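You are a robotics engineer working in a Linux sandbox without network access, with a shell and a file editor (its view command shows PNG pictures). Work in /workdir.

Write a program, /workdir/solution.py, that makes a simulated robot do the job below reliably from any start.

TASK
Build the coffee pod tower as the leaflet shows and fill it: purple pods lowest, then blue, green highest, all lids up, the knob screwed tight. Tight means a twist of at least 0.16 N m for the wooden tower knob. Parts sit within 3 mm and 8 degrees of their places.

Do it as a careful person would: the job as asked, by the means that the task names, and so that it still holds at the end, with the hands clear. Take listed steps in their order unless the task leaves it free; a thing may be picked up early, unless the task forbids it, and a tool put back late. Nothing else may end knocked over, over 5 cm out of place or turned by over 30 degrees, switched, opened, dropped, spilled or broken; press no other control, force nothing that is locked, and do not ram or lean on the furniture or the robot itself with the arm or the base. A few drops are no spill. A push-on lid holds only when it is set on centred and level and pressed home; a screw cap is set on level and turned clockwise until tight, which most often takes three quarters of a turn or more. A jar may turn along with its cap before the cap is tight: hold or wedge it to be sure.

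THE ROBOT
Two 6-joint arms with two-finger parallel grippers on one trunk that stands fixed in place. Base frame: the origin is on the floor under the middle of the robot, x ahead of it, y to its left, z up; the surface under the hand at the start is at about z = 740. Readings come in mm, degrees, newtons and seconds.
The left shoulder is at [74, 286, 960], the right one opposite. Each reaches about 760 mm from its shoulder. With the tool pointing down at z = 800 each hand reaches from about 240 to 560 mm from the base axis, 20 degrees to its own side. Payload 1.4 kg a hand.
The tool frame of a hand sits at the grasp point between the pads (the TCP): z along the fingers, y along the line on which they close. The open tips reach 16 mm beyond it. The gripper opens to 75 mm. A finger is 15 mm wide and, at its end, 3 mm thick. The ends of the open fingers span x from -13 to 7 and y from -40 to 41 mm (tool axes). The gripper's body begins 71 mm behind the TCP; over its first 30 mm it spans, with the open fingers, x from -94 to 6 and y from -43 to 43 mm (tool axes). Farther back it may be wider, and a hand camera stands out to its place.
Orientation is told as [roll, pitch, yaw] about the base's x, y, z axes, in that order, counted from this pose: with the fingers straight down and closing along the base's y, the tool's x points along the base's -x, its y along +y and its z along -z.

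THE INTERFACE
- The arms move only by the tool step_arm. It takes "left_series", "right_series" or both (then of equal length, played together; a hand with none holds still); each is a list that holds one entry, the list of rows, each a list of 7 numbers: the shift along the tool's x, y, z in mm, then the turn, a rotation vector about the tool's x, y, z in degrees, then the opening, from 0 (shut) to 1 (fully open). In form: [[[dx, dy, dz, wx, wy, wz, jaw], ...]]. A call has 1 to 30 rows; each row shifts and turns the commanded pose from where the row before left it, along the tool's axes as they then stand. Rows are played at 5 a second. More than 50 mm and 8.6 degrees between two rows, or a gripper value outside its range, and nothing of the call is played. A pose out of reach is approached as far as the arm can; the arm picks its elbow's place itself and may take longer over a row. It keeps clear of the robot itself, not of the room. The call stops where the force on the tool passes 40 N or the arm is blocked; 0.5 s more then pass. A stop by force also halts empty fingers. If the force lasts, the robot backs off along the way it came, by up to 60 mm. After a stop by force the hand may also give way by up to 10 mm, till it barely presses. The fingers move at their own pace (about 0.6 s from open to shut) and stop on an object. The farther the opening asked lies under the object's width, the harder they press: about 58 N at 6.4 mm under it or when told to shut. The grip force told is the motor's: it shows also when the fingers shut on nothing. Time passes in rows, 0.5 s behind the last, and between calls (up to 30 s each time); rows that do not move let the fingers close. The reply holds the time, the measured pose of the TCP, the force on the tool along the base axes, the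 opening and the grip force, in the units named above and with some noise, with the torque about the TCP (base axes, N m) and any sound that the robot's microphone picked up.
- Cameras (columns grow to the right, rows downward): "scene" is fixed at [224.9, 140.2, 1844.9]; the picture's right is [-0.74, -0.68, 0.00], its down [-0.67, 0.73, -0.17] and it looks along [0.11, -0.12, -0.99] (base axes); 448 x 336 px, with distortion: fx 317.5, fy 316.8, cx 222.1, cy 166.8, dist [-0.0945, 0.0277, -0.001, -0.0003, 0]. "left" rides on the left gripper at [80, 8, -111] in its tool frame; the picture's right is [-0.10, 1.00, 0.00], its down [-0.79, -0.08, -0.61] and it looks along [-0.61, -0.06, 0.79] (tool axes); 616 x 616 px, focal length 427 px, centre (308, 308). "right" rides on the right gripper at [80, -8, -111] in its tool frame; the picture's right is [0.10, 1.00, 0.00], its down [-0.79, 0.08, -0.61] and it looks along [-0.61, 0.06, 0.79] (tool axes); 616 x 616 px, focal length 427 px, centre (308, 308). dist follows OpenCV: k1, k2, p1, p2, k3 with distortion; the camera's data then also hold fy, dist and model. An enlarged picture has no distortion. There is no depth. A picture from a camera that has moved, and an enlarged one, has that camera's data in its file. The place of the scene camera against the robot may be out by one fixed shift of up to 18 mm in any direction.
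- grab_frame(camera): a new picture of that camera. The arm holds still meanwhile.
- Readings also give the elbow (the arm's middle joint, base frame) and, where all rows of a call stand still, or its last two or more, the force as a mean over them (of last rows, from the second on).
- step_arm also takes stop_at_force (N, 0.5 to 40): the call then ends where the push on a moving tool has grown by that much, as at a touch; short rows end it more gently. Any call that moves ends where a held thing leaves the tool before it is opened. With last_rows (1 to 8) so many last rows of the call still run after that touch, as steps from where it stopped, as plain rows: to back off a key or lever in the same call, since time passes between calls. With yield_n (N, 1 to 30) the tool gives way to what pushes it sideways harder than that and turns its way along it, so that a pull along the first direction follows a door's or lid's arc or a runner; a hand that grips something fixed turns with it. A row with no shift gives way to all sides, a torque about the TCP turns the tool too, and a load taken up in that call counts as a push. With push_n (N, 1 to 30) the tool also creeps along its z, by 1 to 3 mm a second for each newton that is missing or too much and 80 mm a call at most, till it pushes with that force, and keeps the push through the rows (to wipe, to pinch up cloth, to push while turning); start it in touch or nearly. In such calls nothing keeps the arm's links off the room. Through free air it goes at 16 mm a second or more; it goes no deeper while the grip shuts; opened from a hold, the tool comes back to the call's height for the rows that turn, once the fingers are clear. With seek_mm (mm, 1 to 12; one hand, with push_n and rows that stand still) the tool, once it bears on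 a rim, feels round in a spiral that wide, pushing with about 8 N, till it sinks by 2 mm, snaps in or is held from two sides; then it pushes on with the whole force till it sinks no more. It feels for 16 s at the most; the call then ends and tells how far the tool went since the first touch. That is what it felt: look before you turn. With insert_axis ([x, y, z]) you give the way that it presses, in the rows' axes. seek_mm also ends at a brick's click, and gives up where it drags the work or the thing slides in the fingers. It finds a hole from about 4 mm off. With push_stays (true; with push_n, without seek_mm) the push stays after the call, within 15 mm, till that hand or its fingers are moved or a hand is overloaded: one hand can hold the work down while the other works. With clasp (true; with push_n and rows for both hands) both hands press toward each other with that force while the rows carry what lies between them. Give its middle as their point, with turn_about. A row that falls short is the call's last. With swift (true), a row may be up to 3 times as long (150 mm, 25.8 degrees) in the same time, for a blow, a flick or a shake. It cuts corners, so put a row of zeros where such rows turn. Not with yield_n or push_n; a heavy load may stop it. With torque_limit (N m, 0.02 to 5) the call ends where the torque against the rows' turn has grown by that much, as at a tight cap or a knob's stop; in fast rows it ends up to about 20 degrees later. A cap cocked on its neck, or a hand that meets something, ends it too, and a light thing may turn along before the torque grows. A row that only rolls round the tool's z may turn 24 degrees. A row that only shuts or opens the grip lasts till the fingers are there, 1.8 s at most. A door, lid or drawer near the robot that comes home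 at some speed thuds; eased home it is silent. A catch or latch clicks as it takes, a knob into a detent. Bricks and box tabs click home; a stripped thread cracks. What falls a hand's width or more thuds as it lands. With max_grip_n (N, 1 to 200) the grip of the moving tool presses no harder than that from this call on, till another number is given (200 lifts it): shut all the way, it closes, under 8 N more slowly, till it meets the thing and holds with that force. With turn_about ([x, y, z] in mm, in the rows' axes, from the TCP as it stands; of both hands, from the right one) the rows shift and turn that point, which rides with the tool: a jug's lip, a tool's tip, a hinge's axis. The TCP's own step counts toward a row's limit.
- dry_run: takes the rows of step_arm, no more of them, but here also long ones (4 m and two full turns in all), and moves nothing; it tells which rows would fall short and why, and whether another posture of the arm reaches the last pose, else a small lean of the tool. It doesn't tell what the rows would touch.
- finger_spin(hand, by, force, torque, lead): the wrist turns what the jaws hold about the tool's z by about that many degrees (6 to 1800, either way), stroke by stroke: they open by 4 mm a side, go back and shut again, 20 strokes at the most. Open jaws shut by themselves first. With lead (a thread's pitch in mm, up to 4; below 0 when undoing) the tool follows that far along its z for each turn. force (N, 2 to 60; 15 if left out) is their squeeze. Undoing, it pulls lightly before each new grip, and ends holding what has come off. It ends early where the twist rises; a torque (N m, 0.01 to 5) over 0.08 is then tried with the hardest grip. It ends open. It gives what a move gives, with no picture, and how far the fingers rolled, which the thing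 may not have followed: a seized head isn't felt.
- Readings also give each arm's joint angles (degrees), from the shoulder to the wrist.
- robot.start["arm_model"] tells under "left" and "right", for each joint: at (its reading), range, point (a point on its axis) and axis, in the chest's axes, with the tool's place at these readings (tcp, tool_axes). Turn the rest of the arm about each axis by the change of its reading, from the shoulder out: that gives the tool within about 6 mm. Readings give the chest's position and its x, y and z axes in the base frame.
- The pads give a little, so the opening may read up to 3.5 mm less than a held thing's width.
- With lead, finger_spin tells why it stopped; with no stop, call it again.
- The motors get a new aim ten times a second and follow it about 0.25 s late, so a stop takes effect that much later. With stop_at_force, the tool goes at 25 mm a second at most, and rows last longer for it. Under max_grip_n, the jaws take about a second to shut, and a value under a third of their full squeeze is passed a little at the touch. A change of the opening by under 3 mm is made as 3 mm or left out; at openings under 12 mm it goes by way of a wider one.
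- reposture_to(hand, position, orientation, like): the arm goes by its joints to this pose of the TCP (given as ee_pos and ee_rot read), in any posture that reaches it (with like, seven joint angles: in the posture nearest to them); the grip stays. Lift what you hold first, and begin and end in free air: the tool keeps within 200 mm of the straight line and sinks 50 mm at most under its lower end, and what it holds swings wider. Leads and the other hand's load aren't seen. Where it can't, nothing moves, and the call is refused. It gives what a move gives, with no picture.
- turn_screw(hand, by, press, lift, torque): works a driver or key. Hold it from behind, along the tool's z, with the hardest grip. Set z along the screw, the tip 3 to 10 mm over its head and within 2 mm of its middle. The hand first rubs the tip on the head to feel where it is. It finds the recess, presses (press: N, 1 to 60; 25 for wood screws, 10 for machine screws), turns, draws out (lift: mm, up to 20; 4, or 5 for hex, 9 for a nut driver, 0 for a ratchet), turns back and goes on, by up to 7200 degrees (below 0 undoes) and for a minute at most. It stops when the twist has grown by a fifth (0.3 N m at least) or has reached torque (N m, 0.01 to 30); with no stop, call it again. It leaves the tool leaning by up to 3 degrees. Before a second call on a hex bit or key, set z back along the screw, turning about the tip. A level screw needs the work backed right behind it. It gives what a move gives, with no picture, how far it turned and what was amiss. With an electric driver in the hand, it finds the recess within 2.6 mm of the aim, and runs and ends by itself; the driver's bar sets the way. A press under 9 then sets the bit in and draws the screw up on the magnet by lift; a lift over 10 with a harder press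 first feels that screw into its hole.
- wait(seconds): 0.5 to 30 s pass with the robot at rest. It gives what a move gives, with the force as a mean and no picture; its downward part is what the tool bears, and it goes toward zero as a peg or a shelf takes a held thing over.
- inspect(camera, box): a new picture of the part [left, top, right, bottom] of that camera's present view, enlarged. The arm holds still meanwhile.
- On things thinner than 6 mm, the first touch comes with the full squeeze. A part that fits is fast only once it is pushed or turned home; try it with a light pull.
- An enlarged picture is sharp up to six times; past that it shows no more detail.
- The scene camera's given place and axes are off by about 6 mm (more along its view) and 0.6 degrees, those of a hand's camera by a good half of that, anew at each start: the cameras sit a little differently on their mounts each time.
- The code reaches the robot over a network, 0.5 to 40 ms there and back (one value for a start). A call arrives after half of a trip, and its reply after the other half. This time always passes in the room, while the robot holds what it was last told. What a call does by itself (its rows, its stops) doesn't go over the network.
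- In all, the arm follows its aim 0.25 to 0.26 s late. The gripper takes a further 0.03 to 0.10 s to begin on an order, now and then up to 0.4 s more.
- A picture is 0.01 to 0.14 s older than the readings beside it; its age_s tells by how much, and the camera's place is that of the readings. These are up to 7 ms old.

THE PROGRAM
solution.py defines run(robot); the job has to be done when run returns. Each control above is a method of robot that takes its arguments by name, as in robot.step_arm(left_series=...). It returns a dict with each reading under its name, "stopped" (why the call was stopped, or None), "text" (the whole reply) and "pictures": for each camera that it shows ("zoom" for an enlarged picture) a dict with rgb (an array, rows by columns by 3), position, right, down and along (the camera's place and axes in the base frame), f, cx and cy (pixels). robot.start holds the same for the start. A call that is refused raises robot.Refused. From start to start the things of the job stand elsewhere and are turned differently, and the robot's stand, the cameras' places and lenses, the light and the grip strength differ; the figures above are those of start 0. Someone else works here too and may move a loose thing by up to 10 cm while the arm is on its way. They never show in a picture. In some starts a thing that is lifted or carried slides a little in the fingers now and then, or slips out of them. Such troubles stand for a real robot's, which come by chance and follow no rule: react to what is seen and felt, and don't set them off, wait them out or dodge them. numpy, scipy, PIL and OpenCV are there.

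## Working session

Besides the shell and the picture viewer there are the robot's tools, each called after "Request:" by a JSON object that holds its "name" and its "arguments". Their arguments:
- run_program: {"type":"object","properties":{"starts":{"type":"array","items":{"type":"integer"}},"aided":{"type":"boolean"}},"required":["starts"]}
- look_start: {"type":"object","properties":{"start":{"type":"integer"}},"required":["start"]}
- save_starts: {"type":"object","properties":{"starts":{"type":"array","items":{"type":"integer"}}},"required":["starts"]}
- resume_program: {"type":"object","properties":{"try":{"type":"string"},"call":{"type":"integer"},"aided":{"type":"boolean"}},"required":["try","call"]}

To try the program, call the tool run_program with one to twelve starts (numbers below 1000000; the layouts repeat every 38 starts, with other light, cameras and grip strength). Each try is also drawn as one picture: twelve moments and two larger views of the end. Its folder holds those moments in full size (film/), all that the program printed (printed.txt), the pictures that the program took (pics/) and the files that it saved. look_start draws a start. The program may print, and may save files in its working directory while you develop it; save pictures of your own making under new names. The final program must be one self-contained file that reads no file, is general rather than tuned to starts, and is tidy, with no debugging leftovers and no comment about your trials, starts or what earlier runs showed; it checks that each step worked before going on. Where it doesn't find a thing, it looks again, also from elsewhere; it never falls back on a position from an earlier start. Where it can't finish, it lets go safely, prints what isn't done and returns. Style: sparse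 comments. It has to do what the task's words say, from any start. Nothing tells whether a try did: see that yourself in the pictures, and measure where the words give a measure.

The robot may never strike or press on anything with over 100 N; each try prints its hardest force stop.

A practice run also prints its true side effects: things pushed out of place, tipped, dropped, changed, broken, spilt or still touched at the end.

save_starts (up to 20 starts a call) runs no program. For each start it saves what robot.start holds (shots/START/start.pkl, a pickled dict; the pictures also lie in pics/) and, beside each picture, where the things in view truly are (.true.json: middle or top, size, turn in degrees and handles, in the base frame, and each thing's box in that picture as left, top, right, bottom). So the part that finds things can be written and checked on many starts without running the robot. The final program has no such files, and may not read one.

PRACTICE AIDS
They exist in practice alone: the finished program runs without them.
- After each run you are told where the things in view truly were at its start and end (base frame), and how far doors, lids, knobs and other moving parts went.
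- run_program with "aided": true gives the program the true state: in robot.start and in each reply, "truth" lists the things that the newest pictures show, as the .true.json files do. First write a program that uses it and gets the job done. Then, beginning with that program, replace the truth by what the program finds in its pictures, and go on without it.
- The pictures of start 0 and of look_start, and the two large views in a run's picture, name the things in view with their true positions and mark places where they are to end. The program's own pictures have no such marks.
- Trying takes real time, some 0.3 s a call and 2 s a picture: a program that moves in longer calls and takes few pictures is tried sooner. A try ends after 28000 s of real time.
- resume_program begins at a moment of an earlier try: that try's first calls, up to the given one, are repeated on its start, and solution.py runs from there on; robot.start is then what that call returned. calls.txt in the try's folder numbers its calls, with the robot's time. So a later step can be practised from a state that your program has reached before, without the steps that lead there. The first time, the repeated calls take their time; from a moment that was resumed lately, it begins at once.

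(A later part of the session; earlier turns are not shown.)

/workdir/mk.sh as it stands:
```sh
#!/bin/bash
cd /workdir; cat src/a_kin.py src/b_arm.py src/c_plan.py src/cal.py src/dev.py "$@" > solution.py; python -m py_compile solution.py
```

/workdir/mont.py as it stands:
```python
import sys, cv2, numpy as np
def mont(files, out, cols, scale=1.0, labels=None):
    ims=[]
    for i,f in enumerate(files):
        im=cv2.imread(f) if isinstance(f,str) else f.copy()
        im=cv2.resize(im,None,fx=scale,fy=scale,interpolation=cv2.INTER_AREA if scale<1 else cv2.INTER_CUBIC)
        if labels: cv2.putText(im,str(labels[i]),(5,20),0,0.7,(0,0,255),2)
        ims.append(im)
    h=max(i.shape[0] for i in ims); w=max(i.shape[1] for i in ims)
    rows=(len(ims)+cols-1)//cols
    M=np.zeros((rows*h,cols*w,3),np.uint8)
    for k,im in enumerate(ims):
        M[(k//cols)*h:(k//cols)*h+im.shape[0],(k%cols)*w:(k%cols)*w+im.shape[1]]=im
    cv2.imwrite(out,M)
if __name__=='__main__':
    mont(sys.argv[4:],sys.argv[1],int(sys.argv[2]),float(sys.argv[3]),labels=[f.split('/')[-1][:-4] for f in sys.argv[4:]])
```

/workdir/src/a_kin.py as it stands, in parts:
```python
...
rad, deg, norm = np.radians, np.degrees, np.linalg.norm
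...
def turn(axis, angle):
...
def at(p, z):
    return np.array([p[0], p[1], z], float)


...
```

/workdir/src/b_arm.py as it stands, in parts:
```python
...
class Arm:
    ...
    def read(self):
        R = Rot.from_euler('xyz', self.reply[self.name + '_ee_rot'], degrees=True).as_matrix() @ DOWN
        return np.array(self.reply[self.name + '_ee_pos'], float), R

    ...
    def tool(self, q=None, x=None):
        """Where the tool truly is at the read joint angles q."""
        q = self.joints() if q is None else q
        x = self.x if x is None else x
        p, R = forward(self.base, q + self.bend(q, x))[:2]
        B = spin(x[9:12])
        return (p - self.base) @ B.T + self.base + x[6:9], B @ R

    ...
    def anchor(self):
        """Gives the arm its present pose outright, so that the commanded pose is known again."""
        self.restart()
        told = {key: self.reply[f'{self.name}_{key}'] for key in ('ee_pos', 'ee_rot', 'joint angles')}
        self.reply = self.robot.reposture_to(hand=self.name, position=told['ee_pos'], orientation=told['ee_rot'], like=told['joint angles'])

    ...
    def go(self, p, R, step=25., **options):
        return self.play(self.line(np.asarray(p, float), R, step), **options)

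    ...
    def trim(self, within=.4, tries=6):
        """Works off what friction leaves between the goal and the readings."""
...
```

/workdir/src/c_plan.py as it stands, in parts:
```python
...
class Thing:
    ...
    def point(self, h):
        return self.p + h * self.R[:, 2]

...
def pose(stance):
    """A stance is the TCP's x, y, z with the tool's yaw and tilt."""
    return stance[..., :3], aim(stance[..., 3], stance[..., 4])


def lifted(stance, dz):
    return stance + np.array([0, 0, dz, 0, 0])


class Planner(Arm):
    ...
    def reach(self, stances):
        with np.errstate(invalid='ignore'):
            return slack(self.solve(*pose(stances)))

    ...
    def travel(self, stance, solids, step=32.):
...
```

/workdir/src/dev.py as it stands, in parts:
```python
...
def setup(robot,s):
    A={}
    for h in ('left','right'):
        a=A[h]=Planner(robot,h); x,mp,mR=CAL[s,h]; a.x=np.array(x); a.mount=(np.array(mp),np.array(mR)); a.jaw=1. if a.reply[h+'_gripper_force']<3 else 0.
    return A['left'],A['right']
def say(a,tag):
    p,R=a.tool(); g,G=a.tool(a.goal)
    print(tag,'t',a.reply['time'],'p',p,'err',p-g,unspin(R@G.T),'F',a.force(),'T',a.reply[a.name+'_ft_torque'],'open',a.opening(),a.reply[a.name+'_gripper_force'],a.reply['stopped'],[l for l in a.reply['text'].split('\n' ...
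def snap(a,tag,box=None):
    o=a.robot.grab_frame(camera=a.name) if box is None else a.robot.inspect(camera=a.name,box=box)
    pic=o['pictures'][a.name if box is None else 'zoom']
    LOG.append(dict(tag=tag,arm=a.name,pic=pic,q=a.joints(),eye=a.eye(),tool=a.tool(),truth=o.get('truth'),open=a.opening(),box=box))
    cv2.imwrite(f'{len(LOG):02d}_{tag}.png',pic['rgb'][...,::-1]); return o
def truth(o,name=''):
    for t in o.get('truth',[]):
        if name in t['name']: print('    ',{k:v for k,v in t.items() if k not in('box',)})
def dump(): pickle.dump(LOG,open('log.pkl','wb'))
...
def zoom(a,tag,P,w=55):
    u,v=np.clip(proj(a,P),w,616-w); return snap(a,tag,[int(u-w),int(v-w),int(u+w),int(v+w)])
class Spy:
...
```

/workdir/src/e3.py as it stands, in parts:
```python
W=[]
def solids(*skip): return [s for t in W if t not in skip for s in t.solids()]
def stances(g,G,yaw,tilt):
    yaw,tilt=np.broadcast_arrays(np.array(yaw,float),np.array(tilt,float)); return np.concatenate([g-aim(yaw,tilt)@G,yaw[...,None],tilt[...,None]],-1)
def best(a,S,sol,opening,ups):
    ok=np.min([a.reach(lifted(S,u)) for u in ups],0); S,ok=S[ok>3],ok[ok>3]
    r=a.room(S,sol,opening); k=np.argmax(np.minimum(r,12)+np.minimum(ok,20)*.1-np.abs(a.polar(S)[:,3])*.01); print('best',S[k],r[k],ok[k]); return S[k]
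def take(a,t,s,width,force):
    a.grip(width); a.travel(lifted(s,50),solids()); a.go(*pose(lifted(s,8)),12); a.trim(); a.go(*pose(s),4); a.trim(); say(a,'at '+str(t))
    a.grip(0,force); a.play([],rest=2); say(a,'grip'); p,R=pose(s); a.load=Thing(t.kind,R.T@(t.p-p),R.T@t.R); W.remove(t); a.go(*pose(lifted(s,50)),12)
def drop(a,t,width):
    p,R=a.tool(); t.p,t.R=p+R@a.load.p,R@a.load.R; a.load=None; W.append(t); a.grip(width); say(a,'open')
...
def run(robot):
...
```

```bash
cd /workdir && cat src/c_plan.py src/d_see.py
```

```text
TABLE = 740.
# Outlines as (radius, height) from the bottom up.
SHAPE = {
    'pod': [(18, 0), (20.3, 22), (25.5, 45)],
    'sleeve': [(10, 0), (10, 20), (10, 40)],
    'washer': [(13, 0), (13, 8)],
    'knob': [(11, 0), (14.5, 9), (17, 15), (17, 22), (14, 30)],
    'tier': [(74, 0), (74, 12), (11.2, 22)],
    'foot': [(74, 0), (74, 10), (13, 16), (7, 205), (3, 222)],
}


class Thing:
    def __init__(self, kind, p, R=np.eye(3), colour=None):
        self.kind, self.p, self.R, self.colour = kind, np.array(p, float), R, colour
        self.height = SHAPE[kind][-1][1]
        self.radius = max(r for r, _ in SHAPE[kind])

    def __str__(self):
        return f'{self.colour} {self.kind}' if self.colour else self.kind

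    def moved(self, p, R=None):
        return Thing(self.kind, p, self.R if R is None else R, self.colour)

    def point(self, h):
        return self.p + h * self.R[:, 2]

    def upright(self):
        return self.R[2, 2] > .95

    def skin(self):
        rings = [r * heading(np.linspace(0, 360, int(r / 2) + 6, endpoint=False)) + h * UP for r, h in SHAPE[self.kind]]
        return self.p + np.concatenate(rings) @ self.R.T

    def solids(self):
        """Upright cylinders (x, y, radius, top) that hold the thing."""
        if self.upright():
            return [(*self.p[:2], r, self.p[2] + h) for r, h in SHAPE[self.kind][1:]]
        middle, skin = self.point(self.height / 2), self.skin()
        return [(*middle[:2], apart(skin, middle).max(), skin[:, 2].max())]


def block(*spans, step=9.):
    """Points over the faces of a box."""
    sides = [np.linspace(a, b, int((b - a) / step) + 2) for a, b in spans]
    points = np.stack(np.meshgrid(*sides, indexing='ij'), -1)
    outer = np.ones(points.shape[:3], bool)
    outer[1:-1, 1:-1, 1:-1] = False
    return points[outer]


def hand_points(opening, side):
    """Points of the fingers and of the rest of the hand, in the tool's axes."""
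    fingers = []
    for z in np.linspace(16, -60, 10):
        back = np.interp(z, [-52, -38, 16], [-95, -60, -5])
        thick = np.interp(z, [-50, 16], [27, 3])
        for x in np.linspace(back, 7, int((7 - back) / 9) + 2):
            fingers += [(x, s * (opening / 2 + y), z) for s in (-1, 1) for y in (0, thick)]
    wide = max(46, opening / 2 + 28)
    body = [block((-95, 8), (-wide, wide), (-86, -64), step=11), block((-95, -16), (-28, 28), (-150, -100), step=22),
            block((8, 70), (4 * side - 8, 4 * side + 8), (-126, -118), step=11),
            block((69, 103), (8 * side - 15, 8 * side + 15), (-138, -104), step=11)]
    return np.array(fingers), np.concatenate(body)


def gap(points, solids, radius=0.):
    """Least distance from each set of points to the cylinders."""
    points = points.astype(np.float32)
    least = np.full(points.shape[:-2], 60.)
    low, high = points.reshape(-1, 3).min(0) - 60 - radius, points.reshape(-1, 3).max(0) + 60 + radius
    for x, y, r, top in np.float32(solids):
        if top > low[2] and low[0] - r < x < high[0] + r and low[1] - r < y < high[1] + r:
            out, over = np.hypot(points[..., 0] - x, points[..., 1] - y) - r, points[..., 2] - top
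            d = np.where((out > 0) & (over > 0), np.hypot(out, over), np.maximum(out, over))
            least = np.minimum(least, d.min(-1) - radius)
    return least


def pose(stance):
    """A stance is the TCP's x, y, z with the tool's yaw and tilt."""
    return stance[..., :3], aim(stance[..., 3], stance[..., 4])


def lifted(stance, dz):
    return stance + np.array([0, 0, dz, 0, 0])


class Planner(Arm):
    MARGIN = 16.

    def stance(self):
        p, R = self.tool(self.goal)
        yaw = bearing(R[:, 1]) - 90
        return np.array([*p, wrap(yaw), deg(np.arctan2(-R[:, 2] @ heading(yaw), -R[2, 2]))])

    def polar(self, s):
        a = bearing(s[..., :3] - self.base)
        return np.stack([a, apart(s, self.base), s[..., 2], wrap(s[..., 3] - a), s[..., 4]], -1)

    def unpolar(self, c):
        c = np.asarray(c, float)
        xy = self.base[:2] + c[..., 1:2] * heading(c[..., 0])[..., :2]
        return np.concatenate([xy, np.stack([c[..., 2], c[..., 0] + c[..., 3], c[..., 4]], -1)], -1)

    def reach(self, stances):
        with np.errstate(invalid='ignore'):
            return slack(self.solve(*pose(stances)))

    def room(self, stances, solids, opening, moving=False):
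        """Clearance of the arm at each stance; on the move also of the load, and from the trays' rims."""
        p, R = pose(stances)
        fingers, body = hand_points(opening, self.side)
        if moving and self.load:
            fingers = np.concatenate([fingers, self.load.skin()])
        points = p[..., None, :] + np.concatenate([fingers, body]) @ np.swapaxes(R, -1, -2)
        _, _, joints, W = forward(self.base, np.nan_to_num(inverse(self.base, p, R)))
        elbow, knuckle, wrist = (joints[..., k, :] for k in (1, 2, 3))
        links = [wrist + W @ [x, 0, 10] for x in (0, 30, 58)] + [knuckle + t * (elbow - knuckle) for t in np.arange(0, .9, .12)]
        ground = points[..., 0 if moving else len(fingers):, 2].min(-1) - TABLE - 14
        column = [(*self.base[:2], 80, self.base[2] + 30)]
        return np.min([gap(points, list(solids) + column), gap(np.stack(links, -2), solids, 42.), ground], 0)

    def length(self, a, b):
        d = a - b
        return norm(np.stack([rad(d[..., 0]) * (a[..., 1] + b[..., 1]) / 2, d[..., 1], d[..., 2], 3 * d[..., 3], 4 * d[..., 4]], -1), axis=-1)

    def between(self, a, b, step):
        return self.unpolar(a + np.linspace(0, 1, int(self.length(a, b) / step) + 2)[:, None] * (b - a))

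    def route(self, start, end, solids):
        """Polar corner points of a short, clear way between two stances."""
        opening = max(self.opening(), 75 * self.jaw)
        ends = np.array([start, end])
        a, b = self.polar(ends)
        rng = np.random.default_rng(0)
        t = rng.choice([0, 0, .25, .5, .75, 1, 1], (150, 1))
        vias = a + t * (b - a) + rng.uniform([-14, -170, -30, -20, -20], [14, 40, 190, 20, 10], (150, 5)) * rng.uniform(.3, 1, (150, 1))
        tops = [np.r_[c[:2], z, c[3:]] for c in (a, b) for z in np.arange(780, 1040, 15.) if z > c[2] + 5]
        near = self.room(ends, solids, opening, True)

        def clear(stances):
            need = np.minimum(self.MARGIN, (near - 1.5 + .2 * norm(stances[:, None, :3] - ends[:, :3], axis=-1)).min(1))
            good = self.reach(stances) > np.minimum(1.5, self.reach(ends).min() - .3)
            return good & (self.room(stances, solids, opening, True) > need)

        if clear(self.between(a, b, 8)).all():
            return [a, b]
        vias = np.concatenate([np.reshape(tops, (-1, 5)), vias])
        nodes = np.concatenate([[a, b], vias[clear(self.unpolar(vias))][:70]])
        cost = self.length(nodes[:, None], nodes[None]) + 50
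        checked = set()
        for _ in range(600):
            total, before = dijkstra(cost, indices=0, return_predecessors=True)
            if np.isinf(total[1]):
                break
            way = [1]
            while way[0] != 0:
                way.insert(0, before[way[0]])
            for i, j in zip(way, way[1:]):
                if (i, j) not in checked and not all(clear(self.between(nodes[i], nodes[j], step)).all() for step in (45, 8)):
                    cost[i, j] = cost[j, i] = np.inf
                    break
                checked.add((i, j))
            else:
                return nodes[way]
        raise Trouble('no clear way')

    def travel(self, stance, solids, step=32.):
        way = self.route(self.stance(), stance, solids)
        path = []
        for a, b in zip(way, way[1:]):
            q = self.solve(*pose(self.between(a, b, step)[1:]))
            path += [*q, q[-1]]
        self.lag = np.zeros(6)
        why = self.play(path)
        if why:
            raise Trouble(why)


AREA = np.array([[130., -580.], [790., 840.]])
HUES = {'purple': 277., 'blue': 211., 'green': 138.}
RISE, FALL, EDGE, RIDGE = range(4)
SEAT, RING, PRINT = 50., 11.8, 20.35
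# Radius and height of the circle by which each kind is spotted.
MARK = {'pod': (PRINT, 45), 'sleeve': (8.75, 40), 'washer': (13, 5), 'knob': (16.5, 21), 'disc': (74, 4)}


def seats(tier, h=0.):
    return tier.p + (SEAT * heading(np.arange(45, 360, 90)) + h * UP) @ tier.R.T


def contour(thing, eye):
    """Points, tangents, outward directions and sorts of the edges that show from eye, in the thing's frame."""
    eye = (eye - thing.p) @ thing.R
    parts = []

    def circle(middle, r, count, sort, side=0):
        out = heading(np.arange(count) * 360 / count)
        facing = out @ (eye - middle) / max(eye[2] - middle[2], 1)
        keep = (eye[2] > middle[2] + .15 * apart(eye, middle)) & ((facing > .25) if side > 0 else (facing < -.1) if side else np.ones(count, bool))
        parts.append((middle + r * out[keep], np.cross(UP, out[keep]), out[keep], np.full(keep.sum(), sort)))

    def outline(profile, count, sort):
        skin = np.concatenate([r * heading(np.arange(0, 360, 5)) + h * UP for r, h in profile])
        middle = skin.mean(0)
        axes = np.linalg.svd((middle - eye)[None])[2]
        rays = (skin - eye) @ axes.T
        flat = np.float32(rays[:, 1:] / np.abs(rays[:, :1]))
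        hull = cv2.convexHull(flat, returnPoints=False)[:, 0]
        hull = np.append(hull, hull[0])
        run = np.append(0, np.cumsum(norm(np.diff(flat[hull], axis=0), axis=1)))
        t = np.arange(count) * run[-1] / count
        points, ahead, behind = (np.stack([np.interp((t + d) % run[-1], run, c) for c in skin[hull].T], 1) for d in np.array([0, .2, -.2]) * t[1])
        along = (ahead - behind) / norm(ahead - behind, axis=1, keepdims=True)
        parts.append((points, along, (points - middle) / norm(points - middle, axis=1, keepdims=True), np.full(count, sort)))

    top = thing.height * UP
    if thing.kind == 'pod':
        circle(top, PRINT, 64, RIDGE)
        outline([(17.6, .5), (25.5, 44), (25.5, 45)], 40, EDGE)
    elif thing.kind == 'sleeve':
        circle(top, 7.5, 28, RISE)
        circle(top, 10, 28, FALL)
        outline(SHAPE['sleeve'], 36, EDGE)
    elif thing.kind == 'washer':
        outline([(13, .4), (13, 7.6)], 48, EDGE)
        circle(top, 4.7, 16, EDGE)
    elif thing.kind == 'knob':
        outline(SHAPE['knob'][1:], 56, EDGE)
        circle(top, SHAPE['knob'][-1][0], 40, EDGE, 1)
    elif thing.kind == 'foot':
        outline([(74, 0), (74, 9)], 90, RISE)
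        circle(15 * UP, 13, 32, FALL)
    else:
        outline([(74, 0), (74, 2.7)], 72, RISE)
        for seat in SEAT * heading(np.arange(45, 360, 90)) + RING * UP:
            circle(seat, 20, 32, RISE, -1)
            circle(seat, 22.5, 32, FALL, 1)
        circle(21.6 * UP, 11.2, 24, FALL, 1)
    return [np.concatenate(part) for part in zip(*parts)]


def votes(feature, valid, radius, blur, level, ridge=False):
    """How well each pixel is the middle of a circle that is higher inside, or of a bright ring."""
    feature = cv2.GaussianBlur(feature, (0, 0), blur)
    valid = cv2.erode(np.uint8(valid), np.ones((int(3 * blur) * 2 + 1,) * 2, np.uint8)).astype(np.float32)
    gy, gx = np.gradient(feature * blur / level)
    if ridge:
        (gxy, gxx), gyy = np.gradient(gx * blur), np.gradient(gy * blur, axis=0)
    pad, (rows, columns) = int(radius) + 1, feature.shape
    score, count = np.zeros((2, rows + 2 * pad, columns + 2 * pad), np.float32)
    for c, s, _ in np.float32(heading(np.arange(32) * 360 / 32)):
        if ridge:
            main, cross = -(gxx * c * c + 2 * gxy * c * s + gyy * s * s), gxx * s * s - 2 * gxy * c * s + gyy * c * c
        else:
            main, cross = -(gx * c + gy * s), gy * c - gx * s
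        x, y = pad - int(round(radius * c)), pad - int(round(radius * s))
        score[y:y + rows, x:x + columns] += valid * main / np.sqrt(1 + main * main + 4 * cross * cross)
        count[y:y + rows, x:x + columns] += valid
    return (score / np.maximum(count, 22))[pad:-pad, pad:-pad]


class View:
    def __init__(self, arm, picture):
        self.arm, self.q, self.opening = arm, arm.joints(), arm.opening()
        self.image = cv2.GaussianBlur(picture['rgb'].astype(np.float32), (0, 0), .7)
        self.f, self.c = picture['f'], np.array([picture['cx'], picture['cy']]) - .5
        self.settle()

    def settle(self):
        """Takes over the arm's present calibration."""
        self.p, self.R = self.arm.eye(self.q)
        p, R = self.arm.tool(self.q)
        fingers = hand_points(self.opening, self.arm.side)[0]
        plate = block((-60, 8), (-200, 200), (-66, -60), step=400)
        self.free = np.ones(self.image.shape[:2], np.float32)
        self.free[:2] = self.free[:, :2] = self.free[:, -2:] = 0
        for part in (fingers[fingers[:, 1] > 0], fingers[fingers[:, 1] < 0], plate):
            self.hide(p + part @ R.T, 3 if self.arm.fitted else 10)
        self.free[int(self.project(p + R @ [8, 0, -60])[1]):] = 0

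    def hide(self, points, margin=3):
        if ((points - self.p) @ self.R[:, 2]).min() > 5:
            hull = cv2.convexHull(np.int32(self.project(points)))
            cv2.fillConvexPoly(self.free, hull, 0)
            cv2.polylines(self.free, [hull], True, 0, 2 * margin)

    def project(self, points):
        local = (points - self.p) @ self.R
        return self.f * local[..., :2] / np.maximum(local[..., 2:], 1) + self.c

    def ray(self, uv):
        """Unit direction in the camera's axes."""
        ray = np.append((uv - self.c) / self.f, 1)
        return ray / norm(ray)

    def sample(self, uv, image=None):
        uv = np.float32(uv).reshape(-1, uv.shape[-2], 2)
        return cv2.remap(self.image if image is None else image, uv, None, cv2.INTER_LINEAR)

    def shows(self, points):
        return self.sample(self.project(points), self.free)[0] > .99

    def flat(self, z, low, high, step):
        """The picture laid onto the level plane at z: its colours, where they are good, and their places."""
        points = np.stack(np.meshgrid(np.arange(low[0], high[0], step), np.arange(low[1], high[1], step), z), -1)[:, :, 0]
        uv = self.project(points)
        return self.sample(uv), (self.sample(uv, self.free) > .99) & (apart(points, self.p) < 2 * (self.p[2] - z)), points

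    def spot(self, kind, base=TABLE + 2, near=None, within=120., least=.42):
        """Places at which the round mark of an upright thing of this kind seems to show, the best first."""
        radius, height = MARK[kind]
        step = 2.5 if kind == 'disc' else 1.25 if kind == 'pod' else 1.
        grid = np.stack(np.meshgrid(*(np.arange(a, b, 20) for a, b in AREA.T), base + height), -1).reshape(-1, 3)
        grid = grid[self.shows(grid) & (apart(grid, self.p) < 2 * (self.p[2] - base - height))]
        if near is not None:
            grid = grid[apart(grid, near) < within + radius + 15]
        if not len(grid):
            return []
        image, valid, points = self.flat(base + height, grid.min(0) - 30, grid.max(0) + 30, step)
        red, green, blue = np.moveaxis(np.log(image + 10), -1, 0)
        if kind in ('pod', 'sleeve'):
            score = votes(np.minimum(np.minimum(red, green), blue), valid, radius / step, 1.2, .012, True)
        elif kind == 'washer':
            score = votes(green - blue, valid, radius, 1.5, .05)
        else:
            score = votes(-red - green, valid, radius / step, 1.6, .09)
        size = int(radius / step) | 1
        rows, columns = np.nonzero((score > least) & (score == cv2.dilate(score, np.ones((size, size), np.uint8))))
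        found = [(score[i, j], at(points[i, j], base)) for i, j in zip(rows, columns)]
        return [p for _, p in sorted(found, key=lambda f: -f[0]) if near is None or apart(p, near) < within][:30]

    def edges(self, thing, reach):
        """The thing's contour points, and for each the nearest strong edge across it."""
        local, along, out, sort = contour(thing, self.p)
        points = thing.p + local @ thing.R.T
        uv = self.project(points)
        normal = (self.project(points + .1 * along @ thing.R.T) - uv)[:, ::-1] * [1, -1]
        normal /= norm(normal, axis=1, keepdims=True) + 1e-9
        normal *= np.sign(((self.project(points + .1 * out @ thing.R.T) - uv) * normal).sum(1, keepdims=True))
        t = np.arange(-reach - 2.5, reach + 2.51, .5)
        lines = uv[:, None] + t[:, None] * normal[:, None]
        colours = self.sample(lines)
        shown = self.sample(lines[:, len(t) // 2 - 4:len(t) // 2 + 5], self.free).min(1) > .99
        slope, white = colours[:, 7:-3] - colours[:, 3:-7], colours.min(2)
        reply = np.choose(sort[:, None], [slope.mean(2), -slope.mean(2), norm(slope, axis=2) / 1.7, 2 * white[:, 5:-5] - white[:, :-10] - white[:, 10:]])
        reply *= self.sample(lines[:, 5:-5], self.free) > .99
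        t, each = t[5:-5], np.arange(len(uv))
        peaks = np.where((reply[:, 1:-1] >= reply[:, :-2]) & (reply[:, 1:-1] > reply[:, 2:]), reply[:, 1:-1], 0)
        k = (peaks * np.exp(-(t[1:-1] / reach) ** 2)).argmax(1) + 1
        a, b, c = (reply[each, k + d] for d in (-1, 0, 1))
        offset = t[k] + np.clip(.25 * (a - c) / np.minimum(a - 2 * b + c, -1e-6), -.5, .5)
        return points, uv + offset[:, None] * normal, normal, shown, shown & (peaks[each, k - 1] > 4.5), offset, sort

    def fit(self, thing, spread, reaches=(5, 3, 2)):
        """The thing moved onto its edges; spread tells how far it may shift (mm) and turn (degrees)."""
        first, moved = thing, np.zeros(6)
        weights = np.diag(1 / np.square(np.array(spread, float)))
        for reach in reaches:
            points, found, normal, _, good, _, sort = self.edges(thing, reach)
            if good.sum() < 8:
                break
            local, found, normal = (points[good] - thing.p) @ thing.R, found[good], normal[good]
            trust = np.where(sort[good] == EDGE, 1., 2.5)
            for _ in range(4):
                points, top = thing.p + local @ thing.R.T, thing.point(thing.height)
                miss = ((self.project(points) - found) * normal).sum(1)
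                seen = (points - self.p) @ self.R
                pull = self.f * np.c_[normal / seen[:, 2:], -(normal * seen[:, :2]).sum(1) / seen[:, 2] ** 2] @ self.R.T
                slopes = np.c_[pull, rad(np.cross(points - top, pull))]
                weight = trust / (1 + (miss / (reach / 4)) ** 2)
                moved -= np.linalg.solve(slopes.T @ (slopes * weight[:, None]) + weights, slopes.T @ (weight * miss) + weights @ moved)
                R = spin(moved[3:]) @ first.R
                thing = first.moved(first.point(first.height) + moved[:3] - first.height * R[:, 2], R)
        return thing

    def match(self, thing):
        """The shares of the thing's contour that are in view, and that agree with the picture, by sort of edge."""
        _, _, _, shown, good, offset, sort = self.edges(thing, 3)
        hit = good & (np.abs(offset) < .9)
        return shown.mean(), hit.sum() / max(shown.sum(), 1), [hit[sort == k].sum() / max(shown[sort == k].sum(), 6) for k in range(4)]

    def tint(self, thing, radii, height):
        """The middle colour on circles of the thing."""
        points = thing.p + np.concatenate([r * heading(np.arange(0, 360, 15)) + height * UP for r in radii]) @ thing.R.T
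        colours = self.sample(self.project(points))[0][self.shows(points)]
        return np.median(colours, 0) if len(colours) else np.zeros(3)
```

```bash
cd /workdir && cat src/dev.py src/e3.py src/e5.py off.py; cat src/cal.py | cut -c1-400
```

```text
import pickle
np.set_printoptions(precision=1,suppress=True,linewidth=200)
LOG=[]
def setup(robot,s):
    A={}
    for h in ('left','right'):
        a=A[h]=Planner(robot,h); x,mp,mR=CAL[s,h]; a.x=np.array(x); a.mount=(np.array(mp),np.array(mR)); a.jaw=1. if a.reply[h+'_gripper_force']<3 else 0.
    return A['left'],A['right']
def say(a,tag):
    p,R=a.tool(); g,G=a.tool(a.goal)
    print(tag,'t',a.reply['time'],'p',p,'err',p-g,unspin(R@G.T),'F',a.force(),'T',a.reply[a.name+'_ft_torque'],'open',a.opening(),a.reply[a.name+'_gripper_force'],a.reply['stopped'],[l for l in a.reply['text'].split('\n') if not l.startswith(('left_','right_','left joints allow','right joints allow','chest','time'))])
def snap(a,tag,box=None):
    o=a.robot.grab_frame(camera=a.name) if box is None else a.robot.inspect(camera=a.name,box=box)
    pic=o['pictures'][a.name if box is None else 'zoom']
    LOG.append(dict(tag=tag,arm=a.name,pic=pic,q=a.joints(),eye=a.eye(),tool=a.tool(),truth=o.get('truth'),open=a.opening(),box=box))
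    cv2.imwrite(f'{len(LOG):02d}_{tag}.png',pic['rgb'][...,::-1]); return o
def truth(o,name=''):
    for t in o.get('truth',[]):
        if name in t['name']: print('    ',{k:v for k,v in t.items() if k not in('box',)})
def dump(): pickle.dump(LOG,open('log.pkl','wb'))
def proj(a,P):
    p,R=a.eye(); Q=(np.array(P)-p)@R; return Q[:2]/Q[2]*426.8+308
def zoom(a,tag,P,w=55):
    u,v=np.clip(proj(a,P),w,616-w); return snap(a,tag,[int(u-w),int(v-w),int(u+w),int(v+w)])
class Spy:
    def __init__(s,r): s.r=r; s.start=r.start; s.Refused=r.Refused; s.n=0; s.f=open('spy.txt','w')
    def __getattr__(s,name):
        def call(**k):
            o=getattr(s.r,name)(**k); s.n+=1; h='right' if 'right_series' in k or k.get('hand')=='right' else 'left'
            rows=k.get(h+'_series',[[]])[0]
            t=f"{s.n} {name} {h[0]} rows {len(rows)} {np.sum(rows,0)[:6] if rows else ''} jaw {rows[-1][6] if rows else 0:.2f} { {a:b for a,b in k.items() if 'series' not in a} }"
            if h+'_ee_pos' in o: t+=f" t {o['time']} {o[h+'_ee_pos']} {o[h+'_ee_rot']} F {o[h+'_force']} open {o[h+'_opening']} {o[h+'_gripper_force']} "+str([l for l in o['text'].split('\n') if not l.startswith(('left_','right_','left joints allow','right joints allow','chest','time','stops so'))] or '')
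            s.f.write(t+'\n'); s.f.flush(); return o
        return call
W=[]
def solids(*skip): return [s for t in W if t not in skip for s in t.solids()]
def stances(g,G,yaw,tilt):
    yaw,tilt=np.broadcast_arrays(np.array(yaw,float),np.array(tilt,float)); return np.concatenate([g-aim(yaw,tilt)@G,yaw[...,None],tilt[...,None]],-1)
def best(a,S,sol,opening,ups):
    ok=np.min([a.reach(lifted(S,u)) for u in ups],0); S,ok=S[ok>3],ok[ok>3]
    r=a.room(S,sol,opening); k=np.argmax(np.minimum(r,12)+np.minimum(ok,20)*.1-np.abs(a.polar(S)[:,3])*.01); print('best',S[k],r[k],ok[k]); return S[k]
def take(a,t,s,width,force):
    a.grip(width); a.travel(lifted(s,50),solids()); a.go(*pose(lifted(s,8)),12); a.trim(); a.go(*pose(s),4); a.trim(); say(a,'at '+str(t))
    a.grip(0,force); a.play([],rest=2); say(a,'grip'); p,R=pose(s); a.load=Thing(t.kind,R.T@(t.p-p),R.T@t.R); W.remove(t); a.go(*pose(lifted(s,50)),12)
def drop(a,t,width):
    p,R=a.tool(); t.p,t.R=p+R@a.load.p,R@a.load.R; a.load=None; W.append(t); a.grip(width); say(a,'open')
def park(a): a.travel(a.unpolar([60*a.side,170,1000,0,0]),solids())
Y=np.arange(-180,180,10.)
def run(robot):
    robot=Spy(robot); L,Rt=setup(robot,0); rz=lambda a: turn(2,rad(a))
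    foot=Thing('foot',(554,43,740),rz(-107)); tiers=[Thing('tier',(x,y,744)) for x,y in ((389,236),(561,236),(561,408))]
    sl=[Thing('sleeve',p) for p in ((593,-137,744),(426,-418,740),(587,-224,744))]
    pods=[Thing('pod',p) for p in ((366,75,740),(350,-12,740),(436,-188,744),(436,-346,744),(615,-291,744),(357,-267,744),(515,-188,744),(515,-346,744),(357,-188,744),(332,-349,744),(436,-267,744),(458,-107,744))]
    W.extend([foot,*tiers,*sl,*pods,Thing('washer',(330,343,744)),Thing('knob',(291,458,740))])
    try:
        L.anchor(); Rt.anchor(); park(Rt)
        for P,views in (((330,343,748),[(60,0,0,820)]),((291,458,753),[(70,-25,20,790),(60,-20,30,800)])):
            for yaw,tilt,d,z in views:
                L.travel(np.array([*at(P-d*heading(yaw),z),yaw,tilt]),solids()); L.play([],rest=2); snap(L,'small'); zoom(L,'smallz',P)
        for t,dst in zip(pods,[(430,380,744),(420,445,744)]):
            G=np.array([-2,0,0.]); take(L,t,best(L,stances(t.point(43),G,Y,0),solids(t),66,(0,50)),66,12)
            s=best(L,stances(np.array(dst)+43*UP,G,Y,0),solids(),62,(0,50)); L.travel(lifted(s,20),solids()); L.go(*pose(lifted(s,-1)),6); drop(L,t,62); L.go(*pose(lifted(s,40)))
        s=np.array([554,43,905,-17,-40.]); L.grip(40); L.travel(s+[-60,18,0,0,0],solids()); L.go(*pose(s),12); L.trim(); L.grip(0,200); say(L,'post')
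        L.go(*pose(lifted(s,40)),8); s=np.array([352,58,905,-17,-40.]); L.go(*pose(lifted(s,40)),12); L.go(*pose(lifted(s,22)),5); L.trim(); L.go(*pose(lifted(s,-4)),4); say(L,'down'); L.grip(40); say(L,'open')
        L.go(*pose(s+[-60,18,0,0,0])); o=snap(L,'foot'); truth(o,'foot'); foot.p=at([t for t in o['truth'] if 'foot' in t['name']][0]['centre'],740)
        for k in range(3):
            t=tiers[k]; tilt=-40; z=756+62*k
            S=[]; 
            for phi in (0,-15,15,-30,30):
                S=np.array([stances(t.point(4)+50*heading(d)+3*heading(d+180+phi),np.array([7,0,16.]),d+180+phi,tilt) for d in (45,135,225,315)])
                if (L.reach(S)>3).any(): break
            s=best(L,S,solids(t),56,(0,50)); take(L,t,s,56,200); snap(L,'tier')
            S=np.array([stances(at(foot.p,z),L.load.p,-107+45+90*m+phi,tilt) for m in range(4)]); s=best(L,S,[],56,(0,975-z))
            L.travel(lifted(s,985-z),solids()); L.go(*pose(lifted(s,968-z)),6); L.trim(); say(L,'over')
            for zz in [940,915,*np.arange(880,z+10,-40),z-1]:
                r=L.go(*pose(lifted(s,zz-z)),8); say(L,f'z{zz}')
                if r or L.tool()[0][2]-lifted(s,zz-z)[2]>9: break
            drop(L,t,56); t.p=at(foot.p,z); L.go(L.tool()[0]+[0,0,25],pose(s)[1]); o=snap(L,'tieron'); truth(o,'tier'); park(L)
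            t=sl[k]; G=np.array([0,0,4.]); take(Rt,t,best(Rt,stances(t.point(33),G,Y,-30),solids(t),36,(0,50)),36,15); snap(Rt,'sleeve')
            s=best(Rt,stances(at(foot.p,z+22+33),G,Y,-30),[],36,(0,975-z-22)); Rt.travel(lifted(s,982-z-22),solids()); Rt.go(*pose(lifted(s,967-z-22)),6); Rt.trim(); say(Rt,'over'); snap(Rt,'sleeveover')
            for zz in [945,920,max(z+21,866)]:
                Rt.go(*pose(lifted(s,zz-z-22)),6); say(Rt,f'z{zz}')
            drop(Rt,t,36); t.p=at(foot.p,z+22); Rt.go(*pose(lifted(s,zz-z-22+10)+np.r_[-50*heading(s[3]),0,0])); truth(snap(Rt,'sleeveon'),'sleeve'); park(Rt)
    except Trouble as e: print('trouble',e)
    dump()
SURVEY = [(-25,280,0,0),(-52,290,-12,0),(-48,400,25,-18),(-15,400,-25,-18),(-25,220,35,5),(5,280,0,0),(15,400,20,-18),(35,300,-40,0),(15,220,10,5),(58,250,0,2)]
def run(robot):
    A=[Planner(robot,h) for h in ('left','right')]; out=[]
    def park(a): a.travel(a.unpolar([65*a.side,200,1000,0,0]),[])
    for a in A:
        a.anchor(); c=a.polar(a.stance()); print(c); a.travel(a.unpolar([c[0],min(c[1],280),1000,np.clip(c[3],-50,50),0]),[])
    park(A[1])
    for a in A:
        for b,r,psi,t in SURVEY:
            a.travel(a.unpolar([b*a.side,r,1000,psi*a.side,t]),[]); a.play([],rest=1)
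            o=robot.grab_frame(camera=a.name); out.append(dict(arm=a.name,pic=o['pictures'][a.name],reply={k:v for k,v in a.reply.items() if k not in('pictures','truth')},truth=o['truth']))
        park(a)
    o=robot.grab_frame(camera='scene')
    pickle.dump(dict(start=robot.start,log=out,scene=o),open('log.pkl','wb'))
import pickle,sys,glob,time,os
for f in ('a_kin','b_arm','c_plan','d_see','e_map'):
    if os.path.exists(f'/workdir/src/{f}.py'): exec(compile(open(f'/workdir/src/{f}.py').read(),f'/workdir/src/{f}.py','exec'))
from mont import mont
np.set_printoptions(precision=2,suppress=True,linewidth=220)
class Rb: pass
def load(path):
    D=pickle.load(open(path,'rb')); r=Rb(); r.start=D['start']; A={h:Planner(r,h) for h in ('left','right')}; V=[]
    for l in D['log']:
        a=A[l['arm']]; a.reply=l['reply']; v=View(a,l['pic']); v.truth=l['truth']; V.append(v)
    return D,A,V
def draw(v,things,scale=1.5,rows=430,col=(0,0,255),im=None):
    if im is None: im=cv2.resize(np.uint8(v.image[:rows,:,::-1]*(.6+.4*v.free[:rows,:,None])),None,fx=scale,fy=scale,interpolation=cv2.INTER_CUBIC)
    for t in things:
        P=t.p+contour(t,v.p)[0]@t.R.T
        for uv in v.project(P): cv2.circle(im,tuple(np.int32(np.clip((uv+.5)*scale-.5,-1e4,1e4)*16)),12,col,-1,cv2.LINE_AA,4)
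    return im
CAL={(0, 'left'): ([-1.037, -0.398, 0.791, 0.387, 3.782, -4.792, 2.992, -6.24, -1.419, -0.246, -0.523, -0.037, 0.341, 0.441, -0.765, 0.007, -0.111, 0.012, 0.171, -0.169, 1.055, 1.436], [80.13, 8.4, -111.46], [[-0.09759, -0.78747, -0.60858], [0.99523, -0.07725, -0.05964], [-5e-05, -0.61149, 0.79125]]), (0, 'right'): ([-0.1, -0.089, 0.43, 0.411, 0.458, -2.711, 2.024, -2.573, -1.742, -0.014, -1.093, 
```

```bash
cd /workdir && ls runs runs/014_start0 && tail -5 runs/014_start0/calls.txt | cut -c1-300 && tail -30 runs/014_start0/printed.txt | cut -c1-250 && cat src/e4.py && diff src/e3.py src/e3b.py; cat mont.py
```

```text
runs:
002_start1
004_start0
005_start0
006_start0
006_start7
007_start0
008_start0
009_start0
010_start0
011_start0
012_start0
013_start0
014_start0
015_start1
015_start2
015_start3
015_start4
015_start5
015_start6

runs/014_start0:
01_small.png
02_smallz.png
03_small.png
04_smallz.png
05_small.png
06_smallz.png
07_foot.png
08_tier.png
09_tieron.png
10_sleeve.png
11_sleeveover.png
12_sleeveon.png
13_tier.png
14_tieron.png
15_sleeve.png
16_sleeveover.png
17_sleeveon.png
18_tier.png
19_tieron.png
20_sleeve.png
21_sleeveover.png
22_sleeveon.png
calls.txt
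film
film.png
log.pkl
pics
printed.txt
solution.py
spy.txt
260 321.6 s step_arm
261 322.8 s step_arm
262 323.9 s step_arm
263 324.0 s grab_frame
264 328.8 s step_arm
best [353.7  54.5 876.5  50.  -30. ] 60.0 32.82351639866068
over t 238.1 p [ 353.9   54.6 1004. ] err [0.2 0.2 0.6] [-0.1 -0.2 -0. ] F [ 0.3  1.4 -0.3] T [0.03, 0.0, 0.01] open 19.1 15.4 None []
z945 t 239.6 p [352.6  55.2 982.5] err [-1.1  0.8  1.1] [-0.1 -0.3  0.1] F [2.3 1.7 1.2] T [-0.04, 0.09, 0.02] open 19.1 15.4 None []
z920 t 241.1 p [353.4  54.5 961. ] err [-0.3  0.1  4.5] [ 0.1 -0.7 -0.1] F [0.8 0.4 0.3] T [-0.02, 0.01, 0.01] open 19.1 15.3 None []
z866 t 243.7 p [353.5  54.9 907.2] err [-0.1  0.5  4.8] [ 0.2 -0.8 -0.2] F [-1.9 -2.3 -1.4] T [0.02, -0.03, 0.0] open 19.1 16.1 None []
open t 244.8 p [353.9  55.  906.8] err [0.3 0.6 4.3] [ 0.1 -0.7 -0.1] F [-0.8 -0.7 -0.3] T [0.0, -0.01, 0.01] open 36.3 0.0 None []
     {'name': 'chrome sleeve', 'centre': [355.0, 56.0, 798.0], 'size': [20.0, 20.0, 40.0], 'yaw': -56.0, 'tilt': 0, 'foot_top_z': [778.0, 818.0]}
     {'name': 'chrome sleeve', 'centre': [355.0, 56.0, 860.0], 'size': [20.0, 20.0, 40.0], 'yaw': 33.0, 'tilt': 0, 'foot_top_z': [840.0, 880.0]}
best [524.3 444.7 764.8 315.  -40. ] 15.77763843536377 46.836398999654016
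at tier t 267.1 p [524.1 444.5 763.7] err [-0.1 -0.2 -1. ] [-0.1 -0.  -0.1] F [-1.3 -0.7  0.7] T [0.05, -0.02, 0.0] open 56.4 0.1 None []
grip t 269.7 p [524.4 444.8 763.9] err [ 0.2  0.1 -0.8] [-0.1 -0.2  0.3] F [-0.1  0.6  0.2] T [0.0, 0.1, -0.04] open 44.2 57.8 None []
best [330.6 101.8 900.8 -62.  -40. ] 60.0 41.36819580119911
over t 281.7 p [330.8 102.4 988.7] err [ 0.2  0.5 -0. ] [-0.1 -0.1  0.1] F [-0.6 -0.9 -0.9] T [0.03, 0.01, 0.03] open 44.2 58.2 None []
z940 t 283.0 p [331.  101.6 964.5] err [ 0.4 -0.3  3.8] [-0.3 -0.4  0. ] F [ 0.5  0.2 -0.4] T [0.06, 0.07, 0.01] open 44.2 58.0 None []
z915 t 284.4 p [331.  100.9 939.5] err [ 0.4 -0.9  3.7] [-0.3 -0.5  0. ] F [ 1.   0.5 -0.2] T [0.09, 0.08, 0.02] open 44.2 57.4 None []
z879 t 285.9 p [330.8 101.4 903.5] err [ 0.2 -0.5  3.8] [-0.3 -0.4  0. ] F [ 0.3  0.6 -0.4] T [0.03, 0.03, -0.04] open 44.2 57.5 None []
open t 287.1 p [332.4 100.1 904.3] err [ 1.8 -1.7  4.5] [-0.5 -0.8  0.1] F [-0.4 -0.1 -0.9] T [0.04, 0.01, 0.0] open 56.4 0.1 None []
     {'name': 'black tier', 'centre': [355.0, 56.0, 891.0], 'size': [148.0, 148.0, 22.0], 'yaw': -107.0, 'tilt': 0, 'foot_top_z': [880.0, 902.0]}
     {'name': 'black tier', 'centre': [356.0, 55.0, 829.0], 'size': [148.0, 148.0, 22.0], 'yaw': 163.0, 'tilt': 0, 'foot_top_z': [818.0, 840.0]}
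     {'name': 'black tier', 'centre': [356.0, 56.0, 767.0], 'size': [148.0, 148.0, 22.0], 'yaw': -106.0, 'tilt': 0, 'foot_top_z': [756.0, 778.0]}
best [ 585.  -224.3  780.5   10.   -30. ] 17.734683990478516 61.86305206508672
at sleeve t 305.3 p [ 584.8 -224.2  780.3] err [-0.1  0.1 -0.1] [0.  0.3 0.1] F [-1.2 -0.4 -0.1] T [0.01, 0.02, -0.01] open 36.3 0.0 None []
grip t 308.4 p [ 586.2 -223.6  780.7] err [1.2 0.7 0.3] [ 0.1 -0.  -0. ] F [0.5 0.2 1.5] T [0.01, 0.03, -0.01] open 19.1 16.2 None []
best [353.7  54.5 938.5  50.  -30. ] 60.0 32.82351639866068
over t 317.3 p [ 353.6   54.3 1004.4] err [-0.1 -0.1  0.9] [-0.2 -0.1 -0.1] F [-1.  -1.3 -1.4] T [-0.03, -0.01, 0.02] open 19.1 15.5 None []
z945 t 318.8 p [353.1  54.8 981. ] err [-0.6  0.4 -0.5] [-0.3  0.1 -0. ] F [3.4 3.6 0.9] T [-0.1, 0.03, -0.04] open 19.1 16.7 None []
z920 t 320.3 p [354.6  55.5 959. ] err [0.9 1.1 2.5] [ 0.2 -0.5 -0.1] F [ 0.9  0.9 -0.3] T [0.02, 0.02, 0.03] open 19.1 15.7 None []
z901 t 321.6 p [354.3  55.8 942.7] err [0.6 1.4 5.2] [ 0.4 -0.7 -0.1] F [0.7 1.1 0.5] T [-0.06, 0.08, 0.02] open 19.1 16.0 None []
open t 322.8 p [354.4  55.5 942.1] err [0.7 1.1 4.6] [ 0.4 -0.7 -0.1] F [0.6 0.3 0.4] T [-0.04, 0.04, 0.02] open 36.3 0.1 None []
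     {'name': 'chrome sleeve', 'centre': [355.0, 56.0, 798.0], 'size': [20.0, 20.0, 40.0], 'yaw': -56.0, 'tilt': 0, 'foot_top_z': [778.0, 818.0]}
def run(robot):
    robot=Spy(robot); L,Rt=setup(robot,0)
    s=np.array([211,458,810,0,-20.]); print(deg(L.solve(*pose(s))),deg(L.joints()))
    L.travel(s,[]); print(L.reply['text']); print(L.reply.keys())
    L.sent=L.read(); L.goal=L.joints()
    def dry(a,s):
        p0,R0=a.sent; p,R=forward(a.base,a.solve(*pose(s)))[:2]
        return robot.dry_run(**{a.name+'_series':[[[*(R0.T@(p-p0)).tolist(),*unspin(R0.T@R).tolist(),1.]]]})
    L.travel(L.unpolar([10,330,880,0,-10]),[]); print(L.reply['text'][:100])
    print({k:v for k,v in dry(L,L.unpolar([10,330,890,0,-10])).items()})
    for z in (790,880,1000):
      for tilt in (15,0,-20,-40):
        out=[]
        for psi in (0,-40,90):
            last=None
            for r in range(330,90,-20):
                s=L.unpolar([10,r,z,psi,tilt])
                if L.reach(s)<1: 
                    if last: last=f'{r}lim'; break
                    continue
                t=dry(L,s)['text']; last='ok'
                if 'short' in t: last=f'{r}:'+t[t.find('(row'):][:50]; break
            out.append(last)
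        print(z,tilt,out)
22,23c22,23
<         L.anchor(); Rt.anchor(); park(Rt)
<         for P,views in (((330,343,748),[(60,0,0,820)]),((291,458,753),[(70,-25,20,790),(60,-20,30,800)])):
---
>         park(Rt)
>         for P,views in (((330,343,748),[(0,20,20,850),(60,0,0,820),(0,-20,70,800)]),((291,458,753),[(30,20,20,860),(80,0,0,830),(30,-30,90,800),(0,-20,80,810)])):
32c32
<         for k in range(3):
---
>         for k in range(0):
import sys, cv2, numpy as np
def mont(files, out, cols, scale=1.0, labels=None):
    ims=[]
    for i,f in enumerate(files):
        im=cv2.imread(f) if isinstance(f,str) else f.copy()
        im=cv2.resize(im,None,fx=scale,fy=scale,interpolation=cv2.INTER_AREA if scale<1 else cv2.INTER_CUBIC)
        if labels: cv2.putText(im,str(labels[i]),(5,20),0,0.7,(0,0,255),2)
        ims.append(im)
    h=max(i.shape[0] for i in ims); w=max(i.shape[1] for i in ims)
    rows=(len(ims)+cols-1)//cols
    M=np.zeros((rows*h,cols*w,3),np.uint8)
    for k,im in enumerate(ims):
        M[(k//cols)*h:(k//cols)*h+im.shape[0],(k%cols)*w:(k%cols)*w+im.shape[1]]=im
    cv2.imwrite(out,M)
if __name__=='__main__':
    mont(sys.argv[4:],sys.argv[1],int(sys.argv[2]),float(sys.argv[3]),labels=[f.split('/')[-1][:-4] for f in sys.argv[4:]])
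```

```bash
cd /workdir && python - <<'E'
src=open('src/e3.py').read()
head=src[:src.index('def run')]
open('src/e6.py','w').write(head+'''def run(robot):
    robot=Spy(robot); L,Rt=setup(robot,0); rz=lambda a: turn(2,rad(a))
    foot=Thing('foot',(355.4,55.8,740),rz(-107)); wa=Thing('washer',(331,343,744)); kn=Thing('knob',(291,458,740))
    W.extend([foot,Thing('tier',(355.4,55.8,880)),wa,kn,Thing('pod',(430,380,744)),Thing('pod',(420,445,744))])
    try:
        L.anchor(); Rt.anchor()
        G=np.array([1,0,13.]); s=best(L,stances(wa.point(4.5),G,Y,0),solids(wa),44,(0,50)); take(L,wa,s,44,15); truth(snap(L,'washer'),'brass'); zoom(L,'washerz',L.tool()[0]+L.tool()[1]@G)
        for tilt in (0,-5,-10):
            S=stances(at(foot.p,962+4.5),G,Y,tilt); print(tilt,L.reach(lifted(S,12)).round())
        s=best(L,stances(at(foot.p,962+4.5),G,Y,0),[],44,(-20,12))
        L.travel(lifted(s,14),solids()); L.go(*pose(lifted(s,6)),4); L.trim(); say(L,'over'); truth(snap(L,'washerover'),'brass'); zoom(L,'washeroverz',at(foot.p,962))
        for dz in (0,-5,-10,-15,-20):
            L.go(*pose(lifted(s,dz)),2); say(L,f'dz{dz}')
        drop(L,wa,44); wa.p=at(foot.p,942); L.go(*pose(lifted(s,10))); truth(snap(L,'washeron'),'brass'); zoom(L,'washeronz',at(foot.p,950))
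        G=np.array([1,0,4.]); s=best(L,stances(kn.point(21),G,Y,0),solids(kn),56,(0,50)); take(L,kn,s,56,30); truth(snap(L,'knob'),'knob'); zoom(L,'knobz',L.tool()[0]+L.tool()[1]@G,80)
        S=stances(at(foot.p,962+21),G,Y,0); print(L.reach(lifted(S,12)).round())
        s=best(L,S,[],56,(-20,12))
        L.travel(lifted(s,12),solids()); L.go(*pose(lifted(s,6)),4); L.trim(); say(L,'over'); truth(snap(L,'knobover'),'knob'); zoom(L,'knoboverz',at(foot.p,972),80)
        for dz in (0,-3,-6,-9,-12):
            L.go(*pose(lifted(s,dz)),2); say(L,f'dz{dz}')
        truth(snap(L,'knobon'),'knob'); zoom(L,'knobonz',at(foot.p,962),80)
    except Trouble as e: print('trouble',e)
    dump()
''')
E
./mk.sh src/e6.py
```

```text
(no output)
```

Request:
{"name": "resume_program", "arguments": {"try": "014_start0", "call": 264, "aided": true}}

```text
start 0: the program crashed; ended at 329 s after 0 calls; force stops 0; side effects: none; picture: runs/016_start0/film.png
truly, at the start (base frame, mm): pod tower foot middle [554.0, 43.0, 851.0], turned -107.0 degrees; black tier middle [561.0, 408.0, 755.0], turned -90.0 degrees; purple pod middle [350.0, -12.0, 762.0], turned -76.0 degrees; purple pod middle [436.0, -188.0, 766.0], turned -20.0 degrees; purple pod middle [436.0, -346.0, 766.0], turned 50.0 degrees; purple pod middle [615.0, -291.0, 766.0], turned 49.0 degrees; chrome sleeve middle [593.0, -137.0, 764.0], turned -90.0 degrees; black tier middle [561.0, 236.0, 755.0], turned -90.0 degrees; blue pod middle [357.0, -267.0, 766.0], turned -65.0 degrees; blue pod middle [366.0, 75.0, 762.0], turned 19.0 degrees; blue pod middle [515.0, -188.0, 766.0], turned 75.0 degrees; blue pod middle [515.0, -346.0, 766.0], turned 145.0 degrees; chrome sleeve middle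 [426.0, -418.0, 760.0], turned -28.0 degrees; black tier middle [389.0, 236.0, 755.0], turned -90.0 degrees; green pod middle [357.0, -188.0, 766.0], turned -40.0 degrees; green pod middle [332.0, -349.0, 766.0], turned -147.0 degrees
truly, at the end (base frame, mm): pod tower foot middle [355.0, 56.0, 851.0], turned -107.0 degrees; black tier middle [355.0, 56.0, 891.0], turned -107.0 degrees; purple pod middle [423.0, 446.0, 766.0], turned 33.0 degrees; purple pod middle [436.0, -188.0, 766.0], turned -20.0 degrees; purple pod middle [436.0, -346.0, 766.0], turned 50.0 degrees; purple pod middle [615.0, -291.0, 766.0], turned 49.0 degrees; black tier middle [356.0, 55.0, 829.0], turned 163.0 degrees; blue pod middle [357.0, -267.0, 766.0], turned -65.0 degrees; blue pod middle [432.0, 380.0, 766.0], turned 68.0 degrees; blue pod middle [515.0, -188.0, 766.0], turned 75.0 degrees; blue pod middle [515.0, -346.0, 766.0], turned 145.0 degrees; black tier middle [356.0, 56.0, 767.0], turned -106.0 degrees; green pod middle [357.0, -188.0, 766.0], turned -40.0 degrees; green pod middle [332.0, -349.0, 766.0], turned -147.0 degrees; green pod middle [436.0, -267.0, 766.0], turned 100.0 degrees; green pod middle [458.0, -107.0, 766.0], turned 30.0 degrees
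Traceback (most recent call last):
  File "solution.py", line 459, in run
    robot=Spy(robot); L,Rt=setup(robot,0); rz=lambda a: turn(2,rad(a))
                           ~~~~~^^^^^^^^^
  File "solution.py", line 416, in setup
    a=A[h]=Planner(robot,h); x,mp,mR=CAL[s,h]; a.x=np.array(x); a.mount=(np.array(mp),np.array(mR)); a.jaw=1. if a.reply[h+'_gripper_force']<3 else 0.
           ~~~~~~~^^^^^^^^^
  File "solution.py", line 115, in __init__
    picture, (p, R) = robot.start['pictures'][name], self.sent
                      ~~~~~~~~~~~~~~~~~~~~~~~^^^^^^
KeyError: 'left'
```

```bash
cd /workdir && python - <<'E'
s=open('src/dev.py').read()
s=s.replace("def setup(robot,s):\n    A={}\n","def setup(robot,s):\n    A={}\n    robot.start.setdefault('pictures',{})\n    for h in ('left','right'):\n        if h not in robot.start['pictures']: robot.start['pictures'][h]=robot.grab_frame(camera=h)['pictures'][h]\n")
open('src/dev.py','w').write(s)
E
./mk.sh src/e6.py
```

```text
(no output)
```

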